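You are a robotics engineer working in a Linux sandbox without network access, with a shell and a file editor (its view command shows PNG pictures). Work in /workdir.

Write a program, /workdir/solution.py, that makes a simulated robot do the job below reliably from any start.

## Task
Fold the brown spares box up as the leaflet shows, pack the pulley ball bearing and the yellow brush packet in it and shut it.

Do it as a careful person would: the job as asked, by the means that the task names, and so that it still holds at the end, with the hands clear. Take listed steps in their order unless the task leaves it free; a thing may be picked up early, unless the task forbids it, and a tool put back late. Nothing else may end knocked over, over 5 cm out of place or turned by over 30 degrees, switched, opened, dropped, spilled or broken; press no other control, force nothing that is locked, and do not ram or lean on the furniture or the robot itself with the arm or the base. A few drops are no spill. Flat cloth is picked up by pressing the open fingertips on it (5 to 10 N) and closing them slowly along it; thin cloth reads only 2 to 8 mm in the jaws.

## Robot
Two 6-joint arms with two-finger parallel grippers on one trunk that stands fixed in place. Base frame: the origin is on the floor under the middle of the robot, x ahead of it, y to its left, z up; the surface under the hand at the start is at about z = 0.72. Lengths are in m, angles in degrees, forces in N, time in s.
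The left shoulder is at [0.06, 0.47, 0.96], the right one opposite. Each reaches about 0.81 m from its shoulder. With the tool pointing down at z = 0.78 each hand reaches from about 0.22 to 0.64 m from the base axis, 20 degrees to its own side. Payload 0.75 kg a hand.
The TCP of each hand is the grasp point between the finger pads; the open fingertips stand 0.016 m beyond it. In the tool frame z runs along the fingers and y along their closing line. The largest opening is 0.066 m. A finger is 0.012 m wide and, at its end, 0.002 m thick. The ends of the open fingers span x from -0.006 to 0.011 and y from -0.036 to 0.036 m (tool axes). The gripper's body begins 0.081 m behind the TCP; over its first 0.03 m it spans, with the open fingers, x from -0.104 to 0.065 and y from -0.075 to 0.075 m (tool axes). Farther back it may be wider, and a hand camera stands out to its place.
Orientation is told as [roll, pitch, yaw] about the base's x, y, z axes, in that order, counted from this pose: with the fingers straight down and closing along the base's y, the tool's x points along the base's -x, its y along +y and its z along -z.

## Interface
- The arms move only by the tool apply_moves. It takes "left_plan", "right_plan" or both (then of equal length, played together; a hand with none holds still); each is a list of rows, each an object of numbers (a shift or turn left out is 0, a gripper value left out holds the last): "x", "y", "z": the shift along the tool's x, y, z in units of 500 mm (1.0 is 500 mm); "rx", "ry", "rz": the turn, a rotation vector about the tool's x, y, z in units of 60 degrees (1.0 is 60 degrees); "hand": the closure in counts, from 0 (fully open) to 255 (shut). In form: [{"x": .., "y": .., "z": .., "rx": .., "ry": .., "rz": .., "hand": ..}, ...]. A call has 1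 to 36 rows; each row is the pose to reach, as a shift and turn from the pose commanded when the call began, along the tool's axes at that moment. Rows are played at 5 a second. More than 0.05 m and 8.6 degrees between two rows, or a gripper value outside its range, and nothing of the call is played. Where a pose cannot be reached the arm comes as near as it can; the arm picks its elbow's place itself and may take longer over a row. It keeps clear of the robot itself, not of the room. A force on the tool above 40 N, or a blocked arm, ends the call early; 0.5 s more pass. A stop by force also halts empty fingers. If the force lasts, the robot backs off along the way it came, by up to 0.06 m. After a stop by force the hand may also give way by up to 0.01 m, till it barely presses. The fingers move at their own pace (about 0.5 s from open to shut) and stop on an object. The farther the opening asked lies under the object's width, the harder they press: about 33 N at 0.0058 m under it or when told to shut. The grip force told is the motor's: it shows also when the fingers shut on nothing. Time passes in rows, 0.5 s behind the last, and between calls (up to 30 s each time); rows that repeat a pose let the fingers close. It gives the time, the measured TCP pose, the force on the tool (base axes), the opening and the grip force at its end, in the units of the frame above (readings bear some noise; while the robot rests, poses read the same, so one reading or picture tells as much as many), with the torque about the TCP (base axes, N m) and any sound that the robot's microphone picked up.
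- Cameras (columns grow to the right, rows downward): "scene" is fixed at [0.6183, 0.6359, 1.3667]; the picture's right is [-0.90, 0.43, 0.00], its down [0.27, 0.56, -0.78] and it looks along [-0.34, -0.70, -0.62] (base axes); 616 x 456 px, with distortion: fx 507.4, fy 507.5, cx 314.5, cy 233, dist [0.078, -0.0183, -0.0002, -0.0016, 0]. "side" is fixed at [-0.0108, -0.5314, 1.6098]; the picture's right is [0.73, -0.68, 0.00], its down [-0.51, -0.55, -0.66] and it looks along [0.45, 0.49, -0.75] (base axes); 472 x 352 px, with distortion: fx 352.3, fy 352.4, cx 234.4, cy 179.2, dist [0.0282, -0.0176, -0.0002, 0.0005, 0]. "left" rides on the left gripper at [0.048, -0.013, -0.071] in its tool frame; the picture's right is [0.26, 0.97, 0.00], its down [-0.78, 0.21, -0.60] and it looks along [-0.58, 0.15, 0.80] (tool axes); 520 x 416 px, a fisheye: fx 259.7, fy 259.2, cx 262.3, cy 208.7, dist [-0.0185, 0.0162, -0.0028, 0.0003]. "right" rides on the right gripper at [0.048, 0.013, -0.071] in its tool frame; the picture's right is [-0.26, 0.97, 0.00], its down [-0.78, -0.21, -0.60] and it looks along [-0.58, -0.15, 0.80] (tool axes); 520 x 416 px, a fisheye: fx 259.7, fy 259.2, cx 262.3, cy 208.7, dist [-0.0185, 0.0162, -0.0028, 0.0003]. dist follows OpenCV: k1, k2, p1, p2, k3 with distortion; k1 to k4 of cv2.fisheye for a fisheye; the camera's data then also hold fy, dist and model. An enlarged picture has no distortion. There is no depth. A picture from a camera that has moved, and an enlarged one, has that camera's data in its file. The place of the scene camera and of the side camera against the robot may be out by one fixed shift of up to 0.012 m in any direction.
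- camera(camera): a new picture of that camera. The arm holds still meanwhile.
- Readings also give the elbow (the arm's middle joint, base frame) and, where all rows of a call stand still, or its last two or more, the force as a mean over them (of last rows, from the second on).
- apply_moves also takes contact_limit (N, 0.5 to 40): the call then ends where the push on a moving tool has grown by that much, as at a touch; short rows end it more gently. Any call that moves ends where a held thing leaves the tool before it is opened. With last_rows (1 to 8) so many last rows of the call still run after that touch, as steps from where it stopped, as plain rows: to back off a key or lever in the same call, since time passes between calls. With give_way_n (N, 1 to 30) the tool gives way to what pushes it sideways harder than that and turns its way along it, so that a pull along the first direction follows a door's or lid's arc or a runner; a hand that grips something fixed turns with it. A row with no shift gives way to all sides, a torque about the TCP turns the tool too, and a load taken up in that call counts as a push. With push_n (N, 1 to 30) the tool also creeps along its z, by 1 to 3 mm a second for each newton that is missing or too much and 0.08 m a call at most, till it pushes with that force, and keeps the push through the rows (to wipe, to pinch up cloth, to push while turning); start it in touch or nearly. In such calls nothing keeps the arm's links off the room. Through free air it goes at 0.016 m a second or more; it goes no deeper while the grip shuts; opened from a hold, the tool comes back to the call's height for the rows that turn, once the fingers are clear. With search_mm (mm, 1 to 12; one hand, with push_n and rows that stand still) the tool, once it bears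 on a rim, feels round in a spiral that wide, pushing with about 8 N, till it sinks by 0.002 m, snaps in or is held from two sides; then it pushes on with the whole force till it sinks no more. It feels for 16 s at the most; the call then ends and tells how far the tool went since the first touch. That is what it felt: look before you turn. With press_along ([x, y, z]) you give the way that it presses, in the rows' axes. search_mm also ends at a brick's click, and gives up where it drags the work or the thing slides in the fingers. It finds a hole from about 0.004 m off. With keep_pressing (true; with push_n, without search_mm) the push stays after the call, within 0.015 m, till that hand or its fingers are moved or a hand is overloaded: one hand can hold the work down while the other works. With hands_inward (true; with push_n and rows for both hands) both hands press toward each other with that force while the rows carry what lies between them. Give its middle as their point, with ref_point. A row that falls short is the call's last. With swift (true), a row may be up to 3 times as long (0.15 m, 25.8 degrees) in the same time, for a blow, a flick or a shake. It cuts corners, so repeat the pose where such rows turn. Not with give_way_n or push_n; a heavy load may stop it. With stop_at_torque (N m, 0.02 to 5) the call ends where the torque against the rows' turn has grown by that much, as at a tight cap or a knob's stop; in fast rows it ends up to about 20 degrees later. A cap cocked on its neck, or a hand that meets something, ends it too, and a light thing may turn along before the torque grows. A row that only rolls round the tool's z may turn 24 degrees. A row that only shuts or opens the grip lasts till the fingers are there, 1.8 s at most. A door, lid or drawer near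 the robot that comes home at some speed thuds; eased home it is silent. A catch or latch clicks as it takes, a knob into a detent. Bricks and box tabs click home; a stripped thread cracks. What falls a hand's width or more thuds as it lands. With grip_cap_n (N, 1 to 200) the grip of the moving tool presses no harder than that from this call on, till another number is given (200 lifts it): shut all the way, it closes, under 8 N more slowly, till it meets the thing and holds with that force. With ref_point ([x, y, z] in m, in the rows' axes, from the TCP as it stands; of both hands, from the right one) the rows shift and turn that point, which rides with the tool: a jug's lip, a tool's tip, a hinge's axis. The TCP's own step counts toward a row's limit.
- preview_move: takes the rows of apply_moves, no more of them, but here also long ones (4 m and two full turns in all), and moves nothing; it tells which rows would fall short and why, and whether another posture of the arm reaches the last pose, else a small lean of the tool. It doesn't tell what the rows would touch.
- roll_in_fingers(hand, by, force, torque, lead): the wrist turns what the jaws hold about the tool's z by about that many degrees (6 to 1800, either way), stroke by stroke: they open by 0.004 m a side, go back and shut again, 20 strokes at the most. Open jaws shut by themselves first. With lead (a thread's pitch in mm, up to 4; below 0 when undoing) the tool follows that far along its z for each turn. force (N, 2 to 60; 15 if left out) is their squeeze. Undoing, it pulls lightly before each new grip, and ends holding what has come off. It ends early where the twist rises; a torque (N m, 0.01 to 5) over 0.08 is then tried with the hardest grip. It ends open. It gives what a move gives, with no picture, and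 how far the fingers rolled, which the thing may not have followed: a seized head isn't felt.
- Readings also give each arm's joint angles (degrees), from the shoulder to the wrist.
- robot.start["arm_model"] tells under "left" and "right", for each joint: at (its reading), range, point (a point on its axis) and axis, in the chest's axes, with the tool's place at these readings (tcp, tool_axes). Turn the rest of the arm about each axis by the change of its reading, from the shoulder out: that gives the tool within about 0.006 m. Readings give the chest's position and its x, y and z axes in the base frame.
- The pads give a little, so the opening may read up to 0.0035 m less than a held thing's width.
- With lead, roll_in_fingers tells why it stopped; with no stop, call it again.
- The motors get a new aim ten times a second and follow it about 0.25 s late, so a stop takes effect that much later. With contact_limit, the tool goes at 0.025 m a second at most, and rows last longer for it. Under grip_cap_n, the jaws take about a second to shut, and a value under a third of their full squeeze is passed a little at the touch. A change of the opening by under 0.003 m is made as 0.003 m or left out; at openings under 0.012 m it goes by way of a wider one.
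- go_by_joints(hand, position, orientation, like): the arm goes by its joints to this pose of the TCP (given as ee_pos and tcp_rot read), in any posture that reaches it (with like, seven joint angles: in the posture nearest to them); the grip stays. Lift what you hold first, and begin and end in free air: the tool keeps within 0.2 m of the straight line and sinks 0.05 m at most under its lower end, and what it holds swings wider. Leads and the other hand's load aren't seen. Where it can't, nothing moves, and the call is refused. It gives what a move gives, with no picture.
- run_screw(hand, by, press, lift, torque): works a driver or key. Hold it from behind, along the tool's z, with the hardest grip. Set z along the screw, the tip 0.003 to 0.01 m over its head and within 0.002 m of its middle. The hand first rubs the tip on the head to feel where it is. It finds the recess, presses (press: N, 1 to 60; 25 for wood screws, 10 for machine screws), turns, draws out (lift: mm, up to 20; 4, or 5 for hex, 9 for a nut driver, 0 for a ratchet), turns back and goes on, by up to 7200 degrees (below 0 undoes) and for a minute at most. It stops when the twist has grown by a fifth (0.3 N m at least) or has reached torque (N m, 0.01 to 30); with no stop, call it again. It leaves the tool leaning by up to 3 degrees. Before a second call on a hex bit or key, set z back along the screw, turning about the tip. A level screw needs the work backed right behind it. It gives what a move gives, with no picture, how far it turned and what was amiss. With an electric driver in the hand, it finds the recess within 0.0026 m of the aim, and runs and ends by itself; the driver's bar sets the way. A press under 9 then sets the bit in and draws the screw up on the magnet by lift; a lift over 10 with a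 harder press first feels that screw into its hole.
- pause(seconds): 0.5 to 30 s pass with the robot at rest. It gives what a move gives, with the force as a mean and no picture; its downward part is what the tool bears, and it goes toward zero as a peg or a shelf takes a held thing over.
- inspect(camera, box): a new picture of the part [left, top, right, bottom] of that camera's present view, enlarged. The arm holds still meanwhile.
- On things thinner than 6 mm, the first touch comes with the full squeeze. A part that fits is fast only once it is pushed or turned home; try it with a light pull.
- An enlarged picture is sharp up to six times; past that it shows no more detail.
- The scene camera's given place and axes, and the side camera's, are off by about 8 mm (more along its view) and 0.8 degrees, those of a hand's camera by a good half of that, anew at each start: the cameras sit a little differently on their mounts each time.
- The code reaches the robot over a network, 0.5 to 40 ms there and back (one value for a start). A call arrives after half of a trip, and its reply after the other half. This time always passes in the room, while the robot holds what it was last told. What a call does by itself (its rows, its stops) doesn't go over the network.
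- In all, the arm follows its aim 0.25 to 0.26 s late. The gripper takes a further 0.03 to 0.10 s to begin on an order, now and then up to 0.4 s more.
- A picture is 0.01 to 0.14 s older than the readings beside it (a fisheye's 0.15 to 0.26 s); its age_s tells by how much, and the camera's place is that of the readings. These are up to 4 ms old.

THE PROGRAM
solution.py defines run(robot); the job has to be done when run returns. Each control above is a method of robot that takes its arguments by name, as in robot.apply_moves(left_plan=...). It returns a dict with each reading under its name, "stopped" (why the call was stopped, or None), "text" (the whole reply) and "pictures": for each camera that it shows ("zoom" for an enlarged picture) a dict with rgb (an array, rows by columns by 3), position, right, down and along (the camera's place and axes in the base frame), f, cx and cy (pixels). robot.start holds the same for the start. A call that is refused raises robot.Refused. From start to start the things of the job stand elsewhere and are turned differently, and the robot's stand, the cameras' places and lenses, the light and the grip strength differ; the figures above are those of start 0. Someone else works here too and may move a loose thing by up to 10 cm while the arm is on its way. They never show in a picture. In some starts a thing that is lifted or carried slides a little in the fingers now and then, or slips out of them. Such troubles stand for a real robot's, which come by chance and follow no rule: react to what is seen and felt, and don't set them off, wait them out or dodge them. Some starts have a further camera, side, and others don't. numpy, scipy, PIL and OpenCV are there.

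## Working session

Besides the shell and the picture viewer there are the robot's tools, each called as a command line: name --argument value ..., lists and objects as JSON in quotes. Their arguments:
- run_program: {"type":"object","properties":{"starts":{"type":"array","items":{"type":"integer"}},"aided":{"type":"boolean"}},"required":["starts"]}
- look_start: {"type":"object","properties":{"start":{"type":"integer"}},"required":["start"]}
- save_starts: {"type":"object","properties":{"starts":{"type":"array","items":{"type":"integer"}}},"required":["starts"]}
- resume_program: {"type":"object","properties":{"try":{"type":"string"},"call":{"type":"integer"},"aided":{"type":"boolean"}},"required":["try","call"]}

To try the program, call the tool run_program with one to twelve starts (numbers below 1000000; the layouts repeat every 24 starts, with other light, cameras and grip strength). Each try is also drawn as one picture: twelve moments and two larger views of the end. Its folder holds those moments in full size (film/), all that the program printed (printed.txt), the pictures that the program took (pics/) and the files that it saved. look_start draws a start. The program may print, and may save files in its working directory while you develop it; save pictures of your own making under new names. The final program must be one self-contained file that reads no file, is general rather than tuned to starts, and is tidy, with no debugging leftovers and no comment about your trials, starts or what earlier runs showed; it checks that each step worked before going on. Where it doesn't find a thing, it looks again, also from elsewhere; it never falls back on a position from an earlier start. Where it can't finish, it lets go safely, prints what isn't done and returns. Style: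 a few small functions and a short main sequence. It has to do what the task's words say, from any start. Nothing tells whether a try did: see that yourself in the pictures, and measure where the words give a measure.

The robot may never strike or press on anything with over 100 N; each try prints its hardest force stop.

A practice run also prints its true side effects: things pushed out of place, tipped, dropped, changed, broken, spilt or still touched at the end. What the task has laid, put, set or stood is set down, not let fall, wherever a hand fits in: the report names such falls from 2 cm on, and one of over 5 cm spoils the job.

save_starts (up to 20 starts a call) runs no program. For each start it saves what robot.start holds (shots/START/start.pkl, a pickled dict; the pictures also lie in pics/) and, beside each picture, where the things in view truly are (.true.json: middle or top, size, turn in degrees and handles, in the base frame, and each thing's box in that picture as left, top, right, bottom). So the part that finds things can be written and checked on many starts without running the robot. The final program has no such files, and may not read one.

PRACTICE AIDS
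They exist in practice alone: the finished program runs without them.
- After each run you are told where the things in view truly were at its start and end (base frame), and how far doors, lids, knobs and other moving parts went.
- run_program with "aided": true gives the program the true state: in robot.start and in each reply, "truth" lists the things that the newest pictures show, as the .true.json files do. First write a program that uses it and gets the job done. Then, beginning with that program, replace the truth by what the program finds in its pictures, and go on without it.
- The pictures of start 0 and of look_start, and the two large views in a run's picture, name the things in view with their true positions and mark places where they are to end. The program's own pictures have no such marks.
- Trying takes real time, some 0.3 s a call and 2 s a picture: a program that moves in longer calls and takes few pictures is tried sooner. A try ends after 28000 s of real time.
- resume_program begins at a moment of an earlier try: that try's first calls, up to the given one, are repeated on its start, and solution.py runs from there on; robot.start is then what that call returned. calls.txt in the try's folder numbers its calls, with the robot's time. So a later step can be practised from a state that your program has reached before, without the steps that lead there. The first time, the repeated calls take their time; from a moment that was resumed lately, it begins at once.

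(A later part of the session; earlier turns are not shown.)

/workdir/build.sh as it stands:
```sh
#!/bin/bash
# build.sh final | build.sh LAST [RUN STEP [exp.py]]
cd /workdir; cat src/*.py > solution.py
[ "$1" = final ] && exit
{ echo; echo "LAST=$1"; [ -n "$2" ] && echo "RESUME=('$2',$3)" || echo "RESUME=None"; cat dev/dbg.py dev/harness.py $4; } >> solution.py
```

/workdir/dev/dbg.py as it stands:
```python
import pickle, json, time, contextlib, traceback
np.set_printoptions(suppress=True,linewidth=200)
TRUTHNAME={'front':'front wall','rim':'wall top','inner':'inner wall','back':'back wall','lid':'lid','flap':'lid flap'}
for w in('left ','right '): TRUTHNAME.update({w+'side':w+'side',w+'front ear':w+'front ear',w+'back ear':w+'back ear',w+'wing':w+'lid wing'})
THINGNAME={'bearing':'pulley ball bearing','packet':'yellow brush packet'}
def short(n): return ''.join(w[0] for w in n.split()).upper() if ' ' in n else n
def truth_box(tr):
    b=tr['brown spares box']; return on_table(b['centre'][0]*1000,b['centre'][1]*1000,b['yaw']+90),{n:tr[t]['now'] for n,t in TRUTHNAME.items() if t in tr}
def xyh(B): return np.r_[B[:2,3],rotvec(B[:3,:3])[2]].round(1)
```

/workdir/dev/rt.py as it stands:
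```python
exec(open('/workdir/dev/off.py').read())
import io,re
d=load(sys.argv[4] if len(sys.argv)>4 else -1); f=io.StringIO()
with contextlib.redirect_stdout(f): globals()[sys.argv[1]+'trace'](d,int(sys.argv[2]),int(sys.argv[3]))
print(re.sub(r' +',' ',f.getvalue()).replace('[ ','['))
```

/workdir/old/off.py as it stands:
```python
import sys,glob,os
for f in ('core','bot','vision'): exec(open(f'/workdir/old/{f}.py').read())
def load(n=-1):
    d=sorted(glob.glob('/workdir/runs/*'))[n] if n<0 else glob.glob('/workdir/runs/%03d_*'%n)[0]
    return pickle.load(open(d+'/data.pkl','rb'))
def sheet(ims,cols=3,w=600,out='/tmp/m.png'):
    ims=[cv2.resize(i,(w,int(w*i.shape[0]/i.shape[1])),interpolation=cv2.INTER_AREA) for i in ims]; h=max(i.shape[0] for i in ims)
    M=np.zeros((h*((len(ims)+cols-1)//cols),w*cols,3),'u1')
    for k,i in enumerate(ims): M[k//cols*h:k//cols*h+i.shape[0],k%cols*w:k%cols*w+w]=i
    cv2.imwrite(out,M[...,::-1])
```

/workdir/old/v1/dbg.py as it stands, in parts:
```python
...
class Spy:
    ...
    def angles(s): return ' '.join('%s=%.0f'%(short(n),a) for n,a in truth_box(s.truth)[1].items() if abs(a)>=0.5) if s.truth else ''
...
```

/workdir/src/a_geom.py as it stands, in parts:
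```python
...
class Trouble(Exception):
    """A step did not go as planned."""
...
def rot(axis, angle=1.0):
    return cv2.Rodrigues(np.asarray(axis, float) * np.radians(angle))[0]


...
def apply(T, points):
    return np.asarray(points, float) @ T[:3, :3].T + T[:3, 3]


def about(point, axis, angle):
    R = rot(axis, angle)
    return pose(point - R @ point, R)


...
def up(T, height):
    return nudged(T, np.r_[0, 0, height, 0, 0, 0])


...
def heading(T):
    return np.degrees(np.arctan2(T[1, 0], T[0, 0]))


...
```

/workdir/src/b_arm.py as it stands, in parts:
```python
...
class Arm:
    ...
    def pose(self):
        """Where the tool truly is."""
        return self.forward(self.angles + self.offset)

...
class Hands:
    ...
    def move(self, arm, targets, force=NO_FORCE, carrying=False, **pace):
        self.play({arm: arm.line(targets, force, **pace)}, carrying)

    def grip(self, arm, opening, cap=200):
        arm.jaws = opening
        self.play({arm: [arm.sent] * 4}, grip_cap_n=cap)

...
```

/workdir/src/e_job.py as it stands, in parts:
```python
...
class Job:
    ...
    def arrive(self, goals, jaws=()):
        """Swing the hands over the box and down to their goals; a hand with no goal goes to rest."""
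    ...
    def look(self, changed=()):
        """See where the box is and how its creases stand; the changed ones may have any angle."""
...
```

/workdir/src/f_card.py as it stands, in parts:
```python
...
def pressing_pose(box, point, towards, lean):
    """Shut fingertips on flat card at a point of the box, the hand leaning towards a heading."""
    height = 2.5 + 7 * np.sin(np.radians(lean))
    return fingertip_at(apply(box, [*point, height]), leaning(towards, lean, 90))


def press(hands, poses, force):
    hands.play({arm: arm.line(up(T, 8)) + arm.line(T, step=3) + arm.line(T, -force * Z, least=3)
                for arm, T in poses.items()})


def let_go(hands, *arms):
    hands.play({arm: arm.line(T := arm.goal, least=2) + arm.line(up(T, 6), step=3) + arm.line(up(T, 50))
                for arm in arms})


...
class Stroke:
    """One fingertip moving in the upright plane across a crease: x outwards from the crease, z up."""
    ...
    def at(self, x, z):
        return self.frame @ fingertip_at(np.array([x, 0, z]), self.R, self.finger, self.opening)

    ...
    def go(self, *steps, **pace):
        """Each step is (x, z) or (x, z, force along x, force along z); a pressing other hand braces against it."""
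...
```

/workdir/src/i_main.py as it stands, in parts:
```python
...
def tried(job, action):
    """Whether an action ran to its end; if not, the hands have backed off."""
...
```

```bash
cd /workdir && python dev/rt.py roll 264 320 064_start26; echo; python dev/summ.py 062 | head -60
```

```text
265 lead [70 101] [68 105] trail [109 91] F [2 3] op40 | 34 4 27 ear 88 hinge [38 27] edge [54 60] [338 18 90] t 0 
266 lead [70 101] [68 105] trail [109 91] F [1 3] op40 | 34 4 27 ear 88 hinge [38 27] edge [54 61] [338 18 90] t 0 
267 lead [46 84] [45 86] trail [80 63] F [-2 4] op40 | 34 4 27 ear 88 hinge [38 27] edge [54 61] [338 18 90] t 0 
268 lead [13 35] [13 36] trail [47 14] F [6 6] op40 | 34 4 27 ear 88 hinge [38 27] edge [54 61] [338 17 90] t 0 
269 lead [28 26] [28 26] trail [30 24] F [7 8] op3 | 38 15 12 ear 88 hinge [35 31] edge [51 64] [339 17 90] t 0 
270 lead [30 26] [27 27] trail [32 25] F [-7 -4] op2 | 35 41 11 ear 88 hinge [34 31] edge [36 67] [339 17 90] t 0 
271 lead [0 31] [-1 32] trail [59 21] F [-8 -6] op60 | 35 35 22 ear 88 hinge [34 30] edge [33 67] [339 17 90] t 0 
272 lead [11 89] [9 90] trail [70 78] F [-10 -6] op60 | 35 35 22 ear 88 hinge [34 30] edge [33 67] [339 17 90] t 0 
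273 lead [75 89] [75 90] trail [133 74] F [-8 -5] op60 | 35 35 22 ear 88 hinge [34 30] edge [33 67] [339 17 90] t 0 
274 lead [77 34] [75 36] trail [135 19] F [0 4] op60 | 35 35 22 ear 88 hinge [34 30] edge [33 67] [339 17 90] t 0 
275 lead [47 44] [47 46] trail [100 16] F [-2 3] op60 | 35 35 22 ear 88 hinge [34 30] edge [33 67] [339 17 90] t 0 
276 lead [15 58] [15 60] trail [61 20] F [5 5] op60 | 54 36 28 ear 88 hinge [23 40] edge [6 72] [339 17 90] t 0 
277 lead [-10 64] [-9 65] trail [32 21] F [6 5] op60 | 67 42 32 ear 88 hinge [13 44] edge [-15 67] [339 17 90] t 0 
278 lead [-21 56] [-23 60] trail [17 17] F [7 6] op55 | 73 50 38 ear 88 hinge [8 45] edge [-27 57] [339 17 90] t 0 
279 lead [-31 49] [-31 52] trail [8 21] F [3 -2] op47 | 78 56 42 ear 88 hinge [3 45] edge [-33 47] [339 17 90] t 0 
280 lead [-31 38] [-33 42] trail [8 21] F [7 6] op43 | 78 64 50 ear 89 hinge [3 44] edge [-33 36] [339 17 90] t 0 
281 lead [-29 34] [-30 33] trail [5 25] F [3 1] op35 | 79 64 60 ear 88 hinge [2 44] edge [-32 30] [339 17 90] t 0 
282 lead [-30 32] [-30 33] trail [4 26] F [12 4] op35 | 82 65 58 ear 88 hinge [0 44] edge [-33 28] [339 17 90] t 0 
283 lead [-28 27] [-26 25] trail [2 27] F [4 1] op30 | 88 72 59 ear 91 hinge [-5 43] edge [-34 20] [339 17 90] t 0 
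284 lead [-29 27] [-26 25] trail [1 27] F [12 6] op30 | 88 72 58 ear 92 hinge [-5 43] edge [-34 20] [339 17 90] t 0 
285 lead [-22 25] [-20 22] trail [0 25] F [0 9] op21 | 91 76 69 ear 94 hinge [-7 42] edge [-28 12] [340 17 90] t 0 
286 lead [-14 24] [-13 22] trail [-1 24] F [4 0] op13 | 91 75 91 ear 92 hinge [-7 42] edge [-16 7] [340 17 90] t 0 
287 lead [-12 24] [-12 22] trail [0 24] F [-12 -5] op12 | 91 72 97 ear 92 hinge [-7 43] edge [-14 7] [340 18 90] t 0 
288 lead [-12 25] [-11 22] trail [0 25] F [-12 0] op12 | 91 70 100 ear 92 hinge [-7 43] edge [-13 7] [340 18 90] t 0 
289 lead [-11 24] [-11 22] trail [1 24] F [-9 0] op12 | 91 70 101 ear 91 hinge [-7 43] edge [-12 7] [340 18 90] t 0 
290 lead [-9 5] [-10 11] trail [0 5] F [0 -3] op9 | 90 70 110 ear 90 hinge [-6 43] edge [-6 6] [340 17 90] t 0 
291 lead [-8 5] [-10 11] trail [0 5] F [-3 -3] op8 | 90 70 110 ear 90 hinge [-6 43] edge [-6 6] [340 17 90] t 0 
292 lead [-8 11] [-10 11] trail [0 11] F [15 1] op8 | 90 69 111 ear 90 hinge [-6 43] edge [-6 6] [340 17 90] t 3 
293 lead [-8 8] [-10 11] trail [0 8] F [-16 -12] op8 | 90 68 112 ear 90 hinge [-6 43] edge [-6 7] [341 17 90] t 1 
294 lead [-14 21] [-13 22] trail [0 21] F [-11 -11] op14 | 89 63 107 ear 89 hinge [-5 44] edge [-13 8] [341 17 90] t 2 
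295 lead [-10 22] [-11 22] trail [-1 22] F [-11 -3] op9 | 90 64 115 ear 90 hinge [-6 43] edge [-6 7] [342 17 90] t 3 
296 lead [-9 23] [-11 22] trail [-1 23] F [-10 -8] op9 | 90 64 115 ear 90 hinge [-6 44] edge [-6 7] [342 17 90] t 3 
297 lead [-9 14] [-10 11] trail [0 14] F [9 8] op8 | 90 66 114 ear 90 hinge [-7 43] edge [-6 7] [342 17 90] t 0 
298 lead [-9 14] [-10 11] trail [0 14] F [10 8] op8 | 90 66 114 ear 90 hinge [-7 43] edge [-6 7] [342 17 90] t 0 
299 lead [-8 14] [-10 11] trail [0 14] F [18 6] op8 | 90 68 112 ear 90 hinge [-7 43] edge [-6 7] [342 17 90] t 0 
300 lead [-8 14] [-9 11] trail [0 14] F [-11 -3] op8 | 90 63 116 ear 90 hinge [-6 44] edge [-6 7] [343 18 91] t 0 
301 lead [-13 22] [-12 22] trail [1 22] F [-7 -10] op13 | 89 61 109 ear 90 hinge [-5 44] edge [-13 8] [342 18 91] t 1 
302 lead [-9 24] [-10 22] trail [-1 24] F [-4 -2] op8 | 90 63 117 ear 90 hinge [-6 44] edge [-6 7] [343 18 91] t 2 
303 lead [-9 24] [-10 22] trail [-1 24] F [-3 -8] op8 | 90 63 117 ear 90 hinge [-6 44] edge [-6 7] [343 18 91] t 2 
304 lead [-8 16] [-9 11] trail [0 16] F [5 11] op8 | 91 65 114 ear 90 hinge [-7 43] edge [-6 7] [343 18 91] t 0 
305 lead [-8 16] [-9 11] trail [0 16] F [6 11] op8 | 91 65 114 ear 90 hinge [-7 43] edge [-6 7] [343 18 91] t 0 
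306 lead [-8 15] [-9 11] trail [0 15] F [18 8] op8 | 90 67 113 ear 90 hinge [-7 43] edge [-6 7] [343 18 91] t 0 
307 lead [-9 16] [-9 11] trail [0 16] F [-5 -4] op8 | 90 62 118 ear 90 hinge [-6 44] edge [-6 7] [344 18 91] t 0 
308 lead [-13 21] [-12 22] trail [0 22] F [-4 -9] op13 | 89 60 110 ear 90 hinge [-5 44] edge [-12 8] [344 18 91] t 1 
309 lead [-9 22] [-10 22] trail [-1 22] F [-5 -3] op8 | 90 63 117 ear 90 hinge [-6 44] edge [-6 7] [344 18 91] t 1 
310 lead [-9 23] [-10 22] trail [-1 23] F [-4 -2] op8 | 90 63 117 ear 90 hinge [-6 44] edge [-6 7] [344 18 91] t 1 
311 lead [-8 19] [-9 11] trail [0 19] F [8 17] op8 | 91 63 116 ear 90 hinge [-7 44] edge [-6 7] [344 18 91] t 0 
312 lead [-8 19] [-9 11] trail [0 19] F [9 16] op8 | 91 63 116 ear 90 hinge [-7 44] edge [-6 7] [344 18 91] t 0 
313 lead [-9 18] [-9 11] trail [-1 18] F [20 14] op8 | 91 65 114 ear 90 hinge [-7 43] edge [-6 7] [344 18 91] t 0 
314 lead [-8 18] [-8 11] trail [0 18] F [-8 1] op8 | 91 60 119 ear 90 hinge [-6 44] edge [-6 7] [345 19 91] t 0 
315 lead [-22 19] [-19 11] trail [9 19] F [-4 -3] op30 | 87 55 96 ear 89 hinge [-3 45] edge [-22 13] [345 19 91] t 0 
316 lead [-30 68] [-26 61] trail [0 68] F [-2 -6] op30 | 80 48 82 ear 88 hinge [3 45] edge [-29 27] [346 12 91] t 10 
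317 lead [-30 69] [-26 61] trail [0 69] F [-2 -6] op30 | 80 48 82 ear 88 hinge [3 45] edge [-29 27] [346 12 91] t 10 
318 lead [-32 95] [-39 61] trail [-2 96] F [-1 -7] op30 | 76 46 79 ear 88 hinge [5 45] edge [-29 32] [340 -1 90] t 14 
319 lead [-24 118] [-24 118] trail [6 119] F [0 -6] op30 | 57 42 73 ear 86 hinge [20 41] edge [-16 47] [340 6 89] t 12 
320 lead [-26 174] [-26 174] trail [40 175] F [-11 -1] op66 | 52 41 70 ear 86 hinge [24 39] edge [-11 50] [340 4 89] t 0 


== 062_start24 |0@46 |1@59 |2@72 33 86 |3@115 28 86 |4@147 85 |5@175 85 |6@190 86 |7@217 86 |8@232 2/10/3 40/13/2 |9@265 cc 89/83/96 |10@297 17 50 |11@341 27 94 |12@386 38 96 |13@418 |14@436 |15@454 13/25 |16@484 36/127/35 78/47 34/78/63 78/63 19/78/63 78/63 19/78/63 10/76 34/130/52 The box is folded, packed and  calls 669 sim 1341 real 1630 c
    16: Trouble: the right hand has no hold of the card
    16: * call 571 stopped row 5 (right hand): the force on the tool passed its limit at 40
    16: Trouble: the right hand has no hold of the card
    #668 look [311.7 7.5 76.9] off [6.7 29.5 -0.1] pur 0.96 back=113(34) lid=68(130) flap=3(52) LW=97(112) RW=90(112) RBE=84(172) LBE=89(172)
    16: END front=89 rim=84 inner=95 back=34 lid=130 flap=52 LS=88 LFE=90 LBE=172 LW=112 RS=88 RFE=90 RBE=172 RW=112
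== 062_start25 |0@46 |1@59 |2@72 7 24 85 |3@133 5 27 85 |4@183 -8 88 |5@211 86 |6@226 87 |7@253 88 |8@268 0/8/12 40/8/11 |9@303 cc 89/81/98 |10@338 7 34 67 |11@400 7 37 95 |12@462 39 95 |13@494 |14@512 |15@530 0/-0 0/-0 0/-0 0/-0 0/0 0/-0 0/-0 calls 693 sim 1430 real 1717 c
    15: Not done: raise the lid, shut the lid
    15: END front=89 rim=89 inner=90 back=0 lid=-0 flap=67 LS=89 LFE=90 LBE=86 LW=95 RS=92 RFE=90 RBE=88 RW=95
== 062_start26 |0@46 |1@59 |2@72 30 86 |3@114 26 86 |4@147 86 |5@174 86 |6@189 -12 90 |7@216 86 |8@231 0/3/26 34/4/27 |9@264 52/34/73 34/73 43/23/73 52/23/73 46/22/61 53/34/73 34/73 44/19/73 53/19/73 calls 574 sim 1114 real 1475 c
    9: * call 379 stopped row 4 (right hand): the force on the tool passed its limit at 40
    9: * call 561 stopped row 4 (right hand): the force on the tool passed its limit at 43
    9: Not done: roll the inner wall in, fold up the flap, fold up the right wing, fold up the left wing, pack the bearing, pack the packet, raise the lid, s
    9: END front=53 rim=19 inner=73 back=0 lid=-0 flap=1 LS=86 LFE=88 LBE=86 LW=0 RS=86 RFE=88 RBE=86 RW=0
== 062_start28 |0@46 |1@59 |2@72 7 30 86 |3@132 35 87 |4@165 -11 89 |5@192 85 |6@207 90 |7@234 90 |8@249 1/4/22 39/4/20 |9@282 52/33/73 43/24/73 43/24/73 43/22/73 52/22/73 49/22/73 45/21/73 21/73 52/21/73 calls 600 sim 1165 real 1599 c
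    9: * call 451 stopped row 4 (right hand): the force on the tool passed its limit at 42
    9: * call 587 stopped row 4 (right hand): the force on the tool passed its limit at 40
    9: Not done: roll the inner wall in, fold up the flap, fold up the right wing, fold up the left wing, pack the bearing, pack the packet, raise the lid, s
    9: END front=52 rim=21 inner=73 back=0 lid=0 flap=0 LS=85 LFE=86 LBE=85 LW=0 RS=88 RFE=88 RBE=89 RW=0
== 062_start29 |0@46 |1@59 |2@72 7 31 86 |3@132 8 23 86 |4@183 84 |5@211 90 |6@226 -12 89 |7@253 86 |8@268 0/20/3 32/27/3 |9@305 cc 89/79/100 |10@342 8 34 |11@391 28 93 |12@436 37 97 |13@468 |14@486 |15@504 44/11 |16@534 87/94/85 The box is folded, packed and  calls 578 sim 1147 real 1522 c
    16: END front=89 rim=81 inner=98 back=87 lid=94 flap=85 LS=89 LFE=90 LBE=90 LW=96 RS=90 RFE=90 RBE=89 RW=92
== 062_start30 |0@46 |1@59 |2@72 4 31 84 |3@132 31 86 |4@164 88 |5@192 87 |6@207 90 |7@234 86 |8@249 3/9/4 40/12/3 |9@281 53/34/72 43/20/72 47/20/72 53/17/61 17/61 53/4/44 53/2/43 2/43 53/1/43 calls 654 sim 1273 real 1645 c
    9: Not done: roll the inner wall in, fold up the flap, fold up the right wing, fold up the left wing, pack the bearing, pack the packet, raise the lid, s
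    9: END front=53 rim=1 inner=43 back=-0 lid=0 flap=0 LS=82 LFE=89 LBE=87 LW=0 RS=85 RFE=90 RBE=86 RW=0
== 062_start31 |0@46 |1@59 |2@59 6 23 85 |3@120 7 23 84 |4@170 86 |5@198 86 |6@213 87 |7@240 88 |8@255 4/8/3 40/10/2 |9@288 53/32/29 53/11/23 11/23 53/34/72 34/72 44/24/72 53/24/72 44/24/72 24/72 53/24/72 calls 589 sim 1148 real 1574 c
    9: * call 304 stopped row 6 (right hand): the force on the tool passed its limit at 46
    9: * call 494 stopped row 4 (right hand): the force on the tool passed its limit at 40
    9: * call 553 heard thud
    9: * call 576 stopped row 4 (right hand): the force on the tool passed its limit at 40
    9: Not done: roll the inner wall in, fold up the flap, fold up the right wing, fold up the left wing, pack the bearing, pack the packet, raise the lid, s
    9: END front=53 rim=24 inner=72 back=0 lid=-0 flap=0 LS=85 LFE=87 LBE=86 LW=0 RS=85 RFE=87 RBE=87 RW=0
== 062_start32 |0@46 |1@59 |2@72 8 25 86 |3@133 7 29 86 |4@183 85 |5@211 86 |6@226 85 |7@253 86 |8@268 5/7/1 42/9/0 |9@301 54/33/19 33/19 cc 89/79/100 |10@375 7 31 |11@423 27 91 |12@468 8 41 96 |13@517 |14@535 |15@679 45/10 |16@709 52/52/23 53/54/21 53/54/71 71 87/94/85 The box is folded, packed and  calls 910 sim 1661 real 2174 c
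    9: * call 317 stopped row 5 (right hand): the force on the tool passed its limit at 40
    14: Trouble: the packet is no longer where it was
    14: #550 spot packet 0.00 NO
    14: #553 spot packet 0.00 NO
    14: Trouble: the packet is no longer where it was
    14: #571 spot packet 0.00 NO
    14: #574 spot packet 0.00 NO
    14: Trouble: the packet is no longer where it was
    14: #592 spot packet 0.00 NO
    14: #595 spot packet 0.00 NO
    14: Trouble: the packet is no longer where it was
    14: #613 spot packet 0.00 NO
    14: #616 spot packet 0.00 NO
    14: Trouble: the packet is no longer where it was
    14: #634 spot packet 0.00 NO
    14: #637 spot packet 0.00 NO
    14: Trouble: the packet is no longer where it was
    14: #655 spot packet 0.00 NO
    14: #658 spot packet 0.00 NO
    16: Trouble: the flap has not gone in behind the front wall
    16: END front=89 rim=86 inner=93 back=87 lid=94 flap=85 LS=89 LFE=90 LBE=89 LW=90 RS=91 RFE=90 RBE=89 RW=90
== 062_start38 |0@46 |1@59 |2@72 6 28 85 |3@132 27 86 |4@164 -10 90 |5@192 86 |6@207 89 |7@234 86 |8@249 0/8/14 38/12/12 |9@282 cc 89/82/97 |10@317 5 30 46 |11@378 28 92 |12@423 39 96 |13@455 |14@473 |15@491 37/18 |16@521 51/43/64 87/93/86 The box is folded, packed and  calls 614 sim 1209 real 1517 c
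    16: Trouble: the flap has not gone in behind the front wall
    16: END front=89 rim=84 inner=95 back=87 lid=93 flap=86 LS=89 LFE=90 LBE=89 LW=94 RS=91 RFE=90 RBE=89 RW=92
== 062_start43 |0@46 |1@59 |2@72 20 86 |3@124 32 87 |4@156 85 |5@184 85 |6@199 -13 88 |7@226 90 |8@241 3/10/3 40/15/1 |9@274 cc 89/82/97 |10@309 7 30 65 |11@371 29 93 |12@417 40 97 |13@449 |14@467 |15@485 0/0 1/1 12/12 12/14 13/16 9/17 9/17 calls 648 sim 1350 real 1642 c
    15: Not done: raise the lid, shut the lid
    15: END front=89 rim=86 inner=93 back=9 lid=17 flap=67 LS=89 LFE=90 LBE=85 LW=97 RS=90 RFE=90 RBE=89 RW=93
```

```bash
cd /workdir && python dev/rt.py roll 268 296 062_start24 | cut -c1-150 | head -24; echo; python dev/rt.py roll 285 315 062_start38 | cut -c1-150 | head -26
```

```text
268 lead [80 33] [77 36] trail [138 18] F [-1 4] op60 | 40 13 2 ear 89 hinge [34 32] edge [55 62] [339 16 90] t 0 
269 lead [48 46] [49 48] trail [101 18] F [-1 4] op60 | 46 14 3 ear 89 hinge [30 36] edge [47 68] [339 16 90] t 0 
270 lead [16 66] [17 68] trail [60 26] F [-1 3] op60 | 72 16 3 ear 89 hinge [12 46] edge [12 82] [339 16 90] t 0 
271 lead [-11 73] [-9 75] trail [29 29] F [6 6] op60 | 90 19 5 ear 90 hinge [-2 47] edge [-17 80] [339 16 90] t 0 
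272 lead [-24 64] [-23 66] trail [13 23] F [9 8] op55 | 92 36 12 ear 99 hinge [-5 46] edge [-33 69] [339 16 90] t 0 
273 lead [-30 54] [-31 55] trail [8 27] F [7 2] op47 | 92 55 13 ear 106 hinge [-7 44] edge [-42 57] [339 16 90] t 0 
274 lead [-32 44] [-32 43] trail [7 26] F [10 11] op43 | 92 62 30 ear 102 hinge [-7 44] edge [-44 41] [339 16 90] t 0 
275 lead [-32 39] [-29 33] trail [3 32] F [12 15] op36 | 92 58 45 ear 100 hinge [-7 44] edge [-42 35] [339 16 90] t 0 
276 lead [-26 25] [-24 25] trail [4 25] F [9 6] op30 | 91 82 52 ear 94 hinge [-7 41] edge [-33 16] [339 16 90] t 0 
277 lead [-21 23] [-19 22] trail [2 23] F [-3 9] op23 | 89 91 52 ear 92 hinge [-6 41] edge [-29 12] [339 16 90] t 0 
278 lead [-16 23] [-13 22] trail [1 23] F [-15 -6] op17 | 89 97 58 ear 90 hinge [-6 40] edge [-22 7] [339 16 90] t 0 
279 lead [-14 24] [-13 22] trail [2 23] F [-13 -4] op16 | 88 96 61 ear 89 hinge [-6 40] edge [-21 7] [339 16 90] t 0 
280 lead [-15 24] [-13 22] trail [2 23] F [-13 -6] op17 | 88 96 61 ear 89 hinge [-6 40] edge [-21 7] [340 16 90] t 0 
281 lead [-17 18] [-13 11] trail [2 18] F [10 13] op18 | 88 96 61 ear 89 hinge [-6 40] edge [-21 7] [340 16 90] t 0 
282 lead [-17 19] [-13 11] trail [1 18] F [13 14] op18 | 89 92 66 ear 89 hinge [-6 40] edge [-20 7] [340 16 90] t 0 
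283 lead [-12 18] [-10 11] trail [0 18] F [16 13] op12 | 91 70 100 ear 92 hinge [-7 43] edge [-13 7] [340 16 90] t 0 
284 lead [-8 18] [-8 11] trail [1 18] F [-7 2] op8 | 90 69 111 ear 90 hinge [-6 43] edge [-6 6] [340 16 90] t 0 
285 lead [-12 21] [-13 22] trail [3 21] F [-4 -8] op16 | 88 72 94 ear 89 hinge [-5 43] edge [-15 8] [340 16 90] t 0 
286 lead [-7 22] [-9 22] trail [1 22] F [-4 0] op8 | 90 69 111 ear 90 hinge [-6 43] edge [-6 6] [340 16 90] t 0 
287 lead [-7 23] [-9 22] trail [1 23] F [-4 -2] op9 | 90 69 111 ear 90 hinge [-6 43] edge [-6 6] [340 16 90] t 0 
288 lead [-8 3] [-9 11] trail [1 4] F [7 0] op9 | 90 84 96 ear 90 hinge [-6 41] edge [-6 5] [340 16 90] t 0 click, click
289 lead [-7 3] [-8 11] trail [1 4] F [5 0] op8 | 90 84 96 ear 90 hinge [-6 41] edge [-6 5] [340 16 90] t 0 
290 lead [-17 4] [-19 11] trail [13 5] F [7 2] op30 | 89 83 96 ear 90 hinge [-6 41] edge [-7 5] [340 16 90] t 0 
291 lead [-21 60] [-19 61] trail [10 60] F [0 -8] op30 | 89 83 96 ear 90 hinge [-6 41] edge [-7 5] [340 16 90] t 0 

285 lead [80 34] [78 36] trail [137 19] F [-2 4] op60 | 38 12 12 ear 90 hinge [35 31] edge [52 63] [334 21 90] t 0 
286 lead [47 48] [50 48] trail [100 20] F [-1 4] op60 | 42 14 13 ear 90 hinge [33 33] edge [46 67] [334 21 90] t 0 
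287 lead [16 68] [18 68] trail [60 27] F [0 3] op60 | 66 17 15 ear 90 hinge [16 44] edge [11 80] [334 21 90] t 0 
288 lead [-10 76] [-8 75] trail [30 31] F [6 5] op60 | 82 20 18 ear 90 hinge [4 47] edge [-14 79] [334 21 90] t 0 
289 lead [-25 66] [-22 66] trail [12 25] F [6 8] op55 | 88 29 26 ear 90 hinge [-1 47] edge [-30 69] [334 21 90] t 0 
290 lead [-30 56] [-30 55] trail [8 28] F [7 5] op47 | 91 38 32 ear 91 hinge [-5 46] edge [-39 58] [334 21 90] t 0 
291 lead [-33 42] [-32 43] trail [7 24] F [7 6] op43 | 90 60 36 ear 93 hinge [-6 44] edge [-43 39] [334 21 90] t 0 
292 lead [-30 33] [-29 33] trail [6 26] F [9 6] op37 | 88 78 38 ear 92 hinge [-5 42] edge [-39 28] [334 21 90] t 0 
293 lead [-25 26] [-23 25] trail [5 26] F [9 5] op30 | 87 93 38 ear 89 hinge [-5 41] edge [-34 18] [334 21 90] t 0 
294 lead [-20 25] [-18 22] trail [2 25] F [2 0] op22 | 90 98 41 ear 90 hinge [-7 40] edge [-31 12] [334 21 90] t 0 
295 lead [-20 24] [-18 22] trail [2 24] F [-6 8] op22 | 90 98 42 ear 90 hinge [-7 40] edge [-30 11] [334 21 90] t 0 
296 lead [-15 24] [-12 22] trail [2 23] F [-15 -7] op17 | 90 98 56 ear 90 hinge [-7 40] edge [-23 7] [335 21 90] t 0 
297 lead [-14 24] [-12 22] trail [2 24] F [-11 -6] op16 | 90 97 58 ear 90 hinge [-6 40] edge [-22 7] [335 21 90] t 0 
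298 lead [-14 25] [-12 22] trail [2 25] F [-10 -7] op16 | 89 97 58 ear 90 hinge [-6 40] edge [-22 7] [335 21 90] t 0 
299 lead [-17 20] [-13 11] trail [2 19] F [4 13] op18 | 89 97 58 ear 90 hinge [-6 40] edge [-22 7] [335 21 90] t 0 
300 lead [-15 19] [-12 11] trail [2 19] F [-1 13] op18 | 89 95 61 ear 90 hinge [-6 40] edge [-21 7] [335 21 90] t 0 
301 lead [-12 20] [-10 11] trail [1 19] F [17 9] op13 | 91 72 96 ear 92 hinge [-7 43] edge [-14 7] [335 21 90] t 0 
302 lead [-7 19] [-7 11] trail [1 19] F [-7 1] op8 | 90 68 112 ear 90 hinge [-6 43] edge [-6 6] [336 21 90] t 0 
303 lead [-12 22] [-11 22] trail [2 22] F [-9 -10] op14 | 88 75 92 ear 89 hinge [-5 43] edge [-15 7] [336 21 90] t 0 
304 lead [-7 24] [-8 22] trail [1 24] F [1 -9] op8 | 90 70 110 ear 90 hinge [-6 43] edge [-6 6] [336 21 90] t 1 
305 lead [-7 25] [-8 22] trail [1 25] F [2 -8] op9 | 90 70 110 ear 90 hinge [-6 43] edge [-6 6] [336 21 90] t 2 
306 lead [-7 8] [-9 11] trail [1 8] F [6 -1] op9 | 89 83 98 ear 90 hinge [-6 42] edge [-6 5] [336 20 90] t 0 click, click
307 lead [-7 8] [-8 11] trail [2 8] F [8 -2] op8 | 89 83 98 ear 90 hinge [-6 42] edge [-6 5] [336 20 90] t 0 
308 lead [-17 8] [-19 11] trail [13 8] F [4 1] op30 | 89 82 97 ear 90 hinge [-6 42] edge [-7 5] [336 20 90] t 0 
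309 lead [-23 65] [-19 61] trail [8 65] F [0 -7] op30 | 89 82 97 ear 90 hinge [-6 42] edge [-7 5] [337 20 90] t 0 
310 lead [-22 66] [-19 61] trail [8 65] F [-1 -6] op30 | 89 82 97 ear 90 hinge [-6 42] edge [-7 5] [337 20 90] t 0 
```

```bash
cd /workdir && cat dev/clear.py dev/dry.py
```

```text
from scipy.spatial import cKDTree
def _box(x,y,z,d=8):
    g=np.stack(np.meshgrid(*[np.linspace(a,b,max(2,int((b-a)/d)+2)) for a,b in(x,y,z)],indexing='ij'),-1); m=np.ones(g.shape[:3],bool); m[1:-1,1:-1,1:-1]=False; return g[m]
def hand_cloud(name,op):
    s=-1 if name=='left' else 1
    F=[]
    for sg in(1,-1):
        for d in np.arange(0,98,4.):
            for x in np.linspace(max(-4-.32*d,-27),min(8+.3*d,27),5):
                for y in(min(.1*d,7),min(2+.36*d,25)): F.append([x,sg*(op/2+y),16-d])
    a=np.linspace(0,6.28,14); W=[[36*np.cos(t),36*np.sin(t),z] for t in a for z in np.arange(-225,-149,12)]
    return np.array(F),np.vstack([_box((-22,22),(-75,75),(-111,-81)),_box((-45,12),(-24,24),(-150,-111)),_box((-122,-45),(-24,24),(-152,-102)),_box((20,65),(s*13-12,s*13+12),(-108,-78)),W])
_C={}
def cloud(arm,q,op):
    k=(arm.name,round(op))
    if k not in _C: _C[k]=hand_cloud(arm.name,op)
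    T,p,_=arm.chain(q); F,Bd=_C[k]; d=unit(p[2]-p[4]); e1=unit(np.cross(d,Z)); e2=np.cross(d,e1)
    fore=np.array([p[4]+d*l+30*(np.cos(t)*e1+np.sin(t)*e2) for l in range(0,200,25) for t in np.linspace(0,6.28,8)])
    return apply(T,F),np.vstack([apply(T,Bd),fore])
def card_cloud(B,ang,names=None):
    Fr=panel_frames(ang); out=[]
    for i,n in enumerate(PANELS):
        P=apply(Fr[i],SPOTS[OWNER==i]) if (OWNER==i).any() else np.zeros((0,3))
        if names is None or n in names: out.append(P[P[:,2]>5])
    return apply(B,np.vstack(out))
def dist(A,Bc): return cKDTree(A).query(Bc)[0].min() if len(A) and len(Bc) else 999
def platform(P): return np.hypot(np.maximum(P[:,0]-190,0),np.maximum(P[:,2]-835,0)).min()
def margin(arm,q): return min((q-arm.limits[0]).min(),(arm.limits[1]-q).min())
exec(open('/workdir/dev/off.py').read()); exec(open('/workdir/dev/clear.py').read())
_cmd=Arm.command
def _c(self,q,force):
    T=_cmd(self,q,force); return (q.copy(),T)
Arm.command=_c
LEAFS=((435,-228,-73),(500,-220,-80),(550,-210,-93),(585,-50,-85),(590,-115,-94),(615,10,-90),(600,60,-46))
LEAF=[inv(on_table(*c)) for c in LEAFS]
def leaflet(P):
    out=[]
    for T in LEAF:
        p=apply(T,P); out.append(np.sqrt(np.maximum(-p[:,0],0)**2+np.maximum((0.36*p[:,2]-p[:,1])*.94,0)**2+np.maximum(p[:,2]-265,0)**2).min())
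    return min(out)
class DryHands(Hands):
    def __init__(s,job):
        st=start(3); s.job=job; s.left,s.right=s.arms=Arm(st,'left'),Arm(st,'right'); s.clear(); s.every=3; s.clicks=0; s.held=1.7
        for a in s.arms: a.angles=PARK.copy(); a.reset(None); a.sent=(PARK,None); a.unsure=False
    def clear(s): s.m=dict(hands=999,platform=999,leaflet=999,limit=999,q4=999,table=999,card=999,transit=999); s.rows=0; s.where={}; s.transit=False
    def wait(s,t): s.rows+=5*t
    def picture(s,arm): s.rows+=4
    def low(s,k,v,a):
        if v<s.m[k]: s.m[k]=v; s.where[k]=(a.name[0],round(s.rows/5),a.forward(a.angles)[:3,3].round().tolist())
    def play(s,commands,carrying=False,**kw):
        if not any(commands.values()): return
        n=max(map(len,commands.values())); s.rows+=n+3; s.clicks+=1
        for i in sorted(set(range(0,n,s.every))|{n-1}):
            for a,c in commands.items():
                if c: a.sent=c[min(i,len(c)-1)]; a.angles=a.sent[0]; a.opening=a.jaws or s.held
            C=[cloud(a,a.angles,a.jaws) for a in s.arms]; A=[np.vstack(c) for c in C]
            s.low('hands',dist(A[0][::2],A[1][::2]),s.left); card=card_cloud(s.job.box,s.job.angles) if s.job.angles else []
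            for a,P,c in zip(s.arms,A,C):
                if a not in commands: continue
                s.low('platform',platform(P),a); s.low('leaflet',leaflet(P),a); s.low('limit',margin(a,a.angles),a)
                s.low('table',c[1][:,2].min()-720,a); s.low('card',dist(card,c[1]),a)
                if s.transit: s.low('transit',dist(card,c[0]),a)
                if a.goal[2,3]<760: s.low('q4',abs(a.angles[4]),a)
def sorted_out(p): return p
class DryJob(Job):
    def __init__(s,box,bearing=(393,183),packet=(416,-233,-55),leaves=LEAFS[1:]):
        s.box=on_table(*box); s.angles={}; s.hands=DryHands(s); s.locked=False; s.things={BEARING:on_table(*bearing),PACKET:on_table(*packet)}
        s.top=GRID[...,0]>200; s.room=distance_to(filled(np.array([apply(on_table(*c),[[0,0,0],[400,0,0],[400,300,0],[0,300,0]]) for c in leaves])))
    def arrive(s,*a): s.hands.transit=True; Job.arrive(s,*a); s.hands.transit=False
    def look(s,changed=()):
        s.angles={**dict.fromkeys(changed,-10),**s.angles}
        x,y=np.clip(blank_shape(s.box,s.angles).mean((0,1))[:2],(300,-60),(385,75)); s.view({a:(x-10,y+a.side*115) for a in s.hands.arms})
    def spot(s,*a): return True
    def run(s,tag,f,*a):
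        h=s.hands; h.clear(); t=time.process_time()
        try: f(*a); e=''
        except Trouble as x: e='!! '+str(x)
        print('%-28s'%tag,' '.join('%s=%.0f'%kv for kv in h.m.items()),'t=%.0f'%(h.rows/5),{k:v for k,v in h.where.items() if h.m[k]<dict(limit=4,q4=12,table=10).get(k,10)} or '',e)
    def step(s,st):
        s.hands.held=st.subject.width if isinstance(st.subject,Thing) else 1.7
        if st.done(s,st.subject): return
        if st.place is not None and apart(s.box,st.place)>18: s.run('  bring',bring_box,s,st.place)
        def go():
            st.act(s,st.subject)
            if st.subject=='front': s.angles.update(rim=14,inner=14)
            s.find(st.subject) if isinstance(st.subject,Thing) else s.look(st.creases)
        s.run(st.what,go)
Stroke.tip=lambda s: apply(inv(s.frame)@s.arm.goal,FINGERTIP+s.finger*s.opening/2*Y)[::2]
```

```bash
cd /workdir
cat > dev/e_roll.py <<'E'
def roll_wall(job, _):
    hands, worker, holder = job.hands, job.hands.right, job.hands.left
    frame, clicks = job.box @ pose([-61.5, 0, 0], rot(Z, 180)), job.hands.clicks

    def leading(lean, opening):
        return Stroke(hands, worker, frame, 180, lean, opening, outer=False)

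    held = pressing_pose(job.box, (45, 0), heading(job.box), 40)
    job.arrive({holder: up(held, 55), worker: leading(15, 60).at(78, 90)}, (0, 60))
    press(hands, {holder: held}, 15)
    for lean, worker.jaws, *step in (
            (15, 60, 78, 36), (28, 60, 50, 46, -1, 0), (40, 60, 18, 60, -2, 0), (46, 56, -4, 63, -2, 0),
            (46, 46, -14, 55, -2, -3), (46, 37, -19, 46, -1, -6), (46, 31, -18, 38, 0, -10), (46, 27, -16, 33, 0, -20), (46, 27, -16, 33, 0, -25),
            (30, 23, -17, 25, 0, -8), (15, 18, -14, 23, 0, 0), (0, 14, -11, 24, 0, 0)):
        leading(lean, worker.jaws).go(step, step=6, turn=4, least=4)
    squeeze = leading(0, 9)
    for cap in (9, 9, 13, 16):
        hands.grip(worker, 0)
        if worker.opening < 5:
            raise Trouble("the inner wall has sprung back")
        squeezing, foot = worker.goal, apply(frame, [-4, 0, 11])
        for rock in (8, -6, 8, -6):
            if worker.opening > 10.5:
                hands.move(worker, [about(foot, frame[:3, 1], rock) @ squeezing, squeezing], turn=2)
        hands.grip(worker, 0, cap=cap)
        squeeze.go((-7.5, 21, 0, -2 * cap), (-7.5, 13, 0, -2 * cap), (-7.5, 13), least=4)
        if hands.clicks >= clicks + 2:
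            break
        hands.grip(worker, 15)
        squeeze.go((-8, 24), least=5)
    job.locked = hands.clicks > clicks or job.locked and worker.opening < 11.5
    hands.grip(worker, 30)
    let_go(hands, worker, holder)
    job.angles.update(front=89, rim=80, inner=99)
def experiment(j):
    tried(j,lambda: roll_wall(j,0)); j.look(("front","rim","inner"))
E
./build.sh 9 062_start26 9 dev/e_roll.py
```

```text
(no output)
```

resume_program --try "062_start26" --call 264 --aided true

```text
start 26: the program ran to its end; ended at 622 s after 30 calls; force stops 0; side effects: none; picture: runs/065_start26/film.png
truly, at the start (base frame, m): brown spares box middle [0.382, 0.117, 0.721], turned -118.0 degrees; pulley ball bearing middle [0.453, 0.305, 0.731], turned 26.0 degrees; brown spares box inside top [0.384, 0.116, 0.723], turned -118.0 degrees; yellow brush packet middle [0.482, -0.14, 0.731], turned 180.0 degrees; brown spares box left front ear middle [0.357, 0.244, 0.721], turned to -0.0 degrees (shut 90.0, open 0.0); brown spares box right back ear middle [0.406, -0.01, 0.721], turned to 0.0 degrees (shut 90.0, open 0.0); brown spares box right side middle [0.335, 0.027, 0.721], turned to 0.0 degrees (shut 90.0, open 0.0); brown spares box left side middle [0.43, 0.206, 0.721], turned to 0.0 degrees (shut 90.0, open 0.0); brown spares box right lid wing middle [0.481, -0.039, 0.721], turned to 0.0 degrees (shut 90.0, open 0.0); brown spares box inner wall middle [0.27, 0.176, 0.721], turned to 0.0 degrees (shut 90.0, open 0.0); brown spares box wall top middle [0.29, 0.165, 0.721], turned to -0.0 degrees (shut 90.0, open 0.0); brown spares box front wall middle [0.31, 0.155, 0.721], turned to -0.0 degrees (shut 90.0, open 0.0);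 brown spares box right front ear middle [0.262, 0.066, 0.721], turned to -0.0 degrees (shut 90.0, open 0.0); brown spares box back wall middle [0.454, 0.078, 0.721], turned to -0.0 degrees (shut 90.0, open 0.0); brown spares box left back ear middle [0.501, 0.168, 0.721], turned to 0.0 degrees (shut 90.0, open 0.0); brown spares box lid middle [0.521, 0.043, 0.721], turned to -0.0 degrees (shut 90.0, open 0.0)
truly, at the end (base frame, m): brown spares box middle [0.341, 0.016, 0.722], turned 0.0 degrees; pulley ball bearing middle [0.474, 0.352, 0.731], turned 26.0 degrees; brown spares box inside top [0.341, 0.018, 0.723], turned 0.0 degrees; yellow brush packet middle [0.523, -0.237, 0.731], turned 179.0 degrees; brown spares box wall top middle [0.341, -0.042, 0.761], turned to 82.5 degrees (shut 90.0, open 0.0); brown spares box left front ear middle [0.284, -0.042, 0.742], turned to 89.5 degrees (shut 90.0, open 0.0); brown spares box inner wall middle [0.341, -0.038, 0.742], turned to 96.4 degrees (shut 90.0, open 0.0); brown spares box front wall middle [0.341, -0.045, 0.741], turned to 89.3 degrees (shut 90.0, open 0.0); brown spares box right front ear middle [0.399, -0.042, 0.742], turned to 89.5 degrees (shut 90.0, open 0.0); brown spares box lid middle [0.341, 0.174, 0.722], turned to -0.1 degrees (shut 90.0, open 0.0); brown spares box left side middle [0.259, 0.016, 0.741], turned to 88.5 degrees (shut 90.0, open 0.0); brown spares box left back ear middle [0.281, 0.076, 0.741], turned to 86.1 degrees (shut 90.0, open 0.0); brown spares box left lid wing middle [0.249, 0.176, 0.722], turned to 0.0 degrees (shut 90.0, open 0.0); brown spares box back wall middle [0.341, 0.098, 0.722], turned to 0.1 degrees (shut 90.0, open 0.0); brown spares box lid flap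 middle [0.34, 0.245, 0.722], turned to -0.0 degrees (shut 90.0, open 0.0); brown spares box right back ear middle [0.401, 0.077, 0.741], turned to 85.9 degrees (shut 90.0, open 0.0)
truly, parts that move: brown spares box left front ear turns from 90 (shut) to 0 (open) degrees: -0 at the start, -0 to 94.4 on the way, 89.5 at the end; brown spares box right back ear turns from 90 (shut) to 0 (open) degrees: 0 at the start, 0 to 85.9 on the way, 85.9 at the end; brown spares box right side turns from 90 (shut) to 0 (open) degrees: 0 at the start, 0 to 89.9 on the way, 88.5 at the end; brown spares box left side turns from 90 (shut) to 0 (open) degrees: 0 at the start, 0 to 89.8 on the way, 88.5 at the end; brown spares box right lid wing turns from 90 (shut) to 0 (open) degrees: 0 at the start, 0 to 0 on the way, 0 at the end; brown spares box inner wall turns from 90 (shut) to 0 (open) degrees: 0 at the start, 0 to 112.2 on the way, 96.4 at the end; brown spares box wall top turns from 90 (shut) to 0 (open) degrees: -0 at the start, -0 to 95.5 on the way, 82.5 at the end; brown spares box front wall turns from 90 (shut) to 0 (open) degrees: -0 at the start, -0 to 90.9 on the way, 89.3 at the end
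```

```bash
cd /workdir && cat $(ls -d runs/* | tail -1)/log.txt; python dev/rt.py roll 264 320 | cut -c1-150
```

```text
  * call 276 stopped row 4 (right hand): the held thing left the tool; the commanded 
  * call 284 heard click, click
  #294 look [342.6  17.6  90.3] off [1.6 1.6 0.3] pur 0.99 front=88(89) rim=80(82) inner=99(96)
calls 294 sim 622 real 45 cpu 1 22:27:44
END front=89 rim=82 inner=96 back=0 lid=-0 flap=-0 LS=88 LFE=90 LBE=86 LW=0 RS=88 RFE=90 RBE=86 RW=0
265 lead [78 87] [76 90] trail [136 72] F [0 4] op60 | 34 4 27 ear 88 hinge [38 27] edge [54 60] [338 18 90] t 0 
266 lead [78 87] [76 90] trail [136 71] F [0 3] op60 | 34 4 27 ear 88 hinge [38 27] edge [54 61] [338 18 90] t 0 
267 lead [78 35] [76 36] trail [136 19] F [-1 5] op60 | 34 4 27 ear 88 hinge [38 27] edge [54 61] [338 18 90] t 0 
268 lead [47 45] [47 46] trail [100 17] F [0 4] op60 | 38 5 29 ear 88 hinge [36 30] edge [47 65] [338 17 90] t 0 
269 lead [16 58] [15 60] trail [62 20] F [5 5] op60 | 67 6 31 ear 88 hinge [18 44] edge [9 79] [338 17 90] t 0 
270 lead [-7 61] [-7 63] trail [32 21] F [6 5] op55 | 86 8 33 ear 89 hinge [2 47] edge [-20 76] [339 17 90] t 0 
271 lead [-16 52] [-17 55] trail [17 19] F [13 9] op47 | 91 17 53 ear 93 hinge [-3 47] edge [-37 59] [339 17 90] t 0 
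272 lead [-21 41] [-22 46] trail [5 15] F [7 10] op37 | 91 46 62 ear 94 hinge [-6 45] edge [-40 33] [339 17 90] t 0 
273 lead [-19 31] [-21 38] trail [3 9] F [3 10] op32 | 87 74 63 ear 90 hinge [-5 43] edge [-31 17] [339 17 90] t 0 
274 lead [-20 27] [-20 34] trail [1 6] F [-4 18] op29 | 87 88 61 ear 89 hinge [-5 41] edge [-25 11] [339 17 90] t 0 
275 lead [-19 26] [-20 34] trail [3 5] F [-5 20] op30 | 88 91 59 ear 89 hinge [-5 41] edge [-25 10] [339 17 90] t 0 
276 lead [-20 23] [-20 25] trail [1 12] F [1 2] op24 | 88 93 54 ear 89 hinge [-5 40] edge [-26 10] [339 17 89] t 0 
277 lead [-20 24] [-20 25] trail [1 12] F [4 3] op24 | 88 93 55 ear 89 hinge [-5 41] edge [-26 10] [339 17 90] t 0 
278 lead [-17 23] [-18 23] trail [1 18] F [12 3] op19 | 88 95 59 ear 89 hinge [-5 40] edge [-23 8] [339 17 90] t 0 
279 lead [-17 27] [-15 24] trail [0 27] F [14 3] op17 | 88 96 62 ear 89 hinge [-6 40] edge [-21 7] [339 17 90] t 2 
280 lead [-16 26] [-15 24] trail [0 26] F [9 4] op16 | 88 94 64 ear 89 hinge [-6 40] edge [-20 7] [340 17 90] t 2 
281 lead [-12 27] [-13 24] trail [0 27] F [18 4] op12 | 90 72 98 ear 91 hinge [-7 43] edge [-13 7] [340 17 90] t 1 
282 lead [-8 24] [-11 24] trail [0 24] F [-8 -6] op8 | 90 68 112 ear 90 hinge [-7 43] edge [-6 7] [341 17 90] t 0 
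283 lead [-9 25] [-11 24] trail [0 25] F [-6 -5] op9 | 90 68 112 ear 90 hinge [-7 43] edge [-6 7] [341 17 90] t 0 
284 lead [-9 8] [-10 13] trail [0 8] F [3 -1] op9 | 89 83 97 ear 90 hinge [-6 41] edge [-6 5] [341 17 90] t 0 click, click
285 lead [-19 9] [-21 13] trail [11 9] F [7 -1] op30 | 89 82 96 ear 90 hinge [-6 42] edge [-7 5] [341 17 90] t 0 
286 lead [-22 67] [-22 63] trail [7 67] F [-2 -8] op30 | 89 82 96 ear 90 hinge [-6 42] edge [-7 5] [341 16 90] t 0 
287 lead [-23 68] [-22 63] trail [7 67] F [-2 -7] op30 | 89 82 96 ear 90 hinge [-6 42] edge [-7 5] [341 16 90] t 0 
288 lead [-14 95] [-22 63] trail [16 97] F [-2 -7] op30 | 89 82 96 ear 90 hinge [-6 42] edge [-7 5] [341 16 90] t 0 
289 lead [-14 117] [-14 118] trail [16 118] F [-1 -7] op30 | 89 82 96 ear 90 hinge [-6 42] edge [-7 5] [341 16 90] t 0 
290 lead [-15 174] [-15 174] trail [51 174] F [-12 -2] op66 | 89 82 96 ear 90 hinge [-6 42] edge [-7 5] [341 16 90] t 0 
291 lead [-14 173] [-15 174] trail [52 174] F [-11 -2] op66 | 89 82 96 ear 90 hinge [-6 42] edge [-7 5] [341 16 90] t 0 
293 lead [-14 173] [-15 174] trail [52 174] F [-10 -2] op66 | 89 82 96 ear 90 hinge [-6 42] edge [-7 5] [341 16 90] t 0 
```

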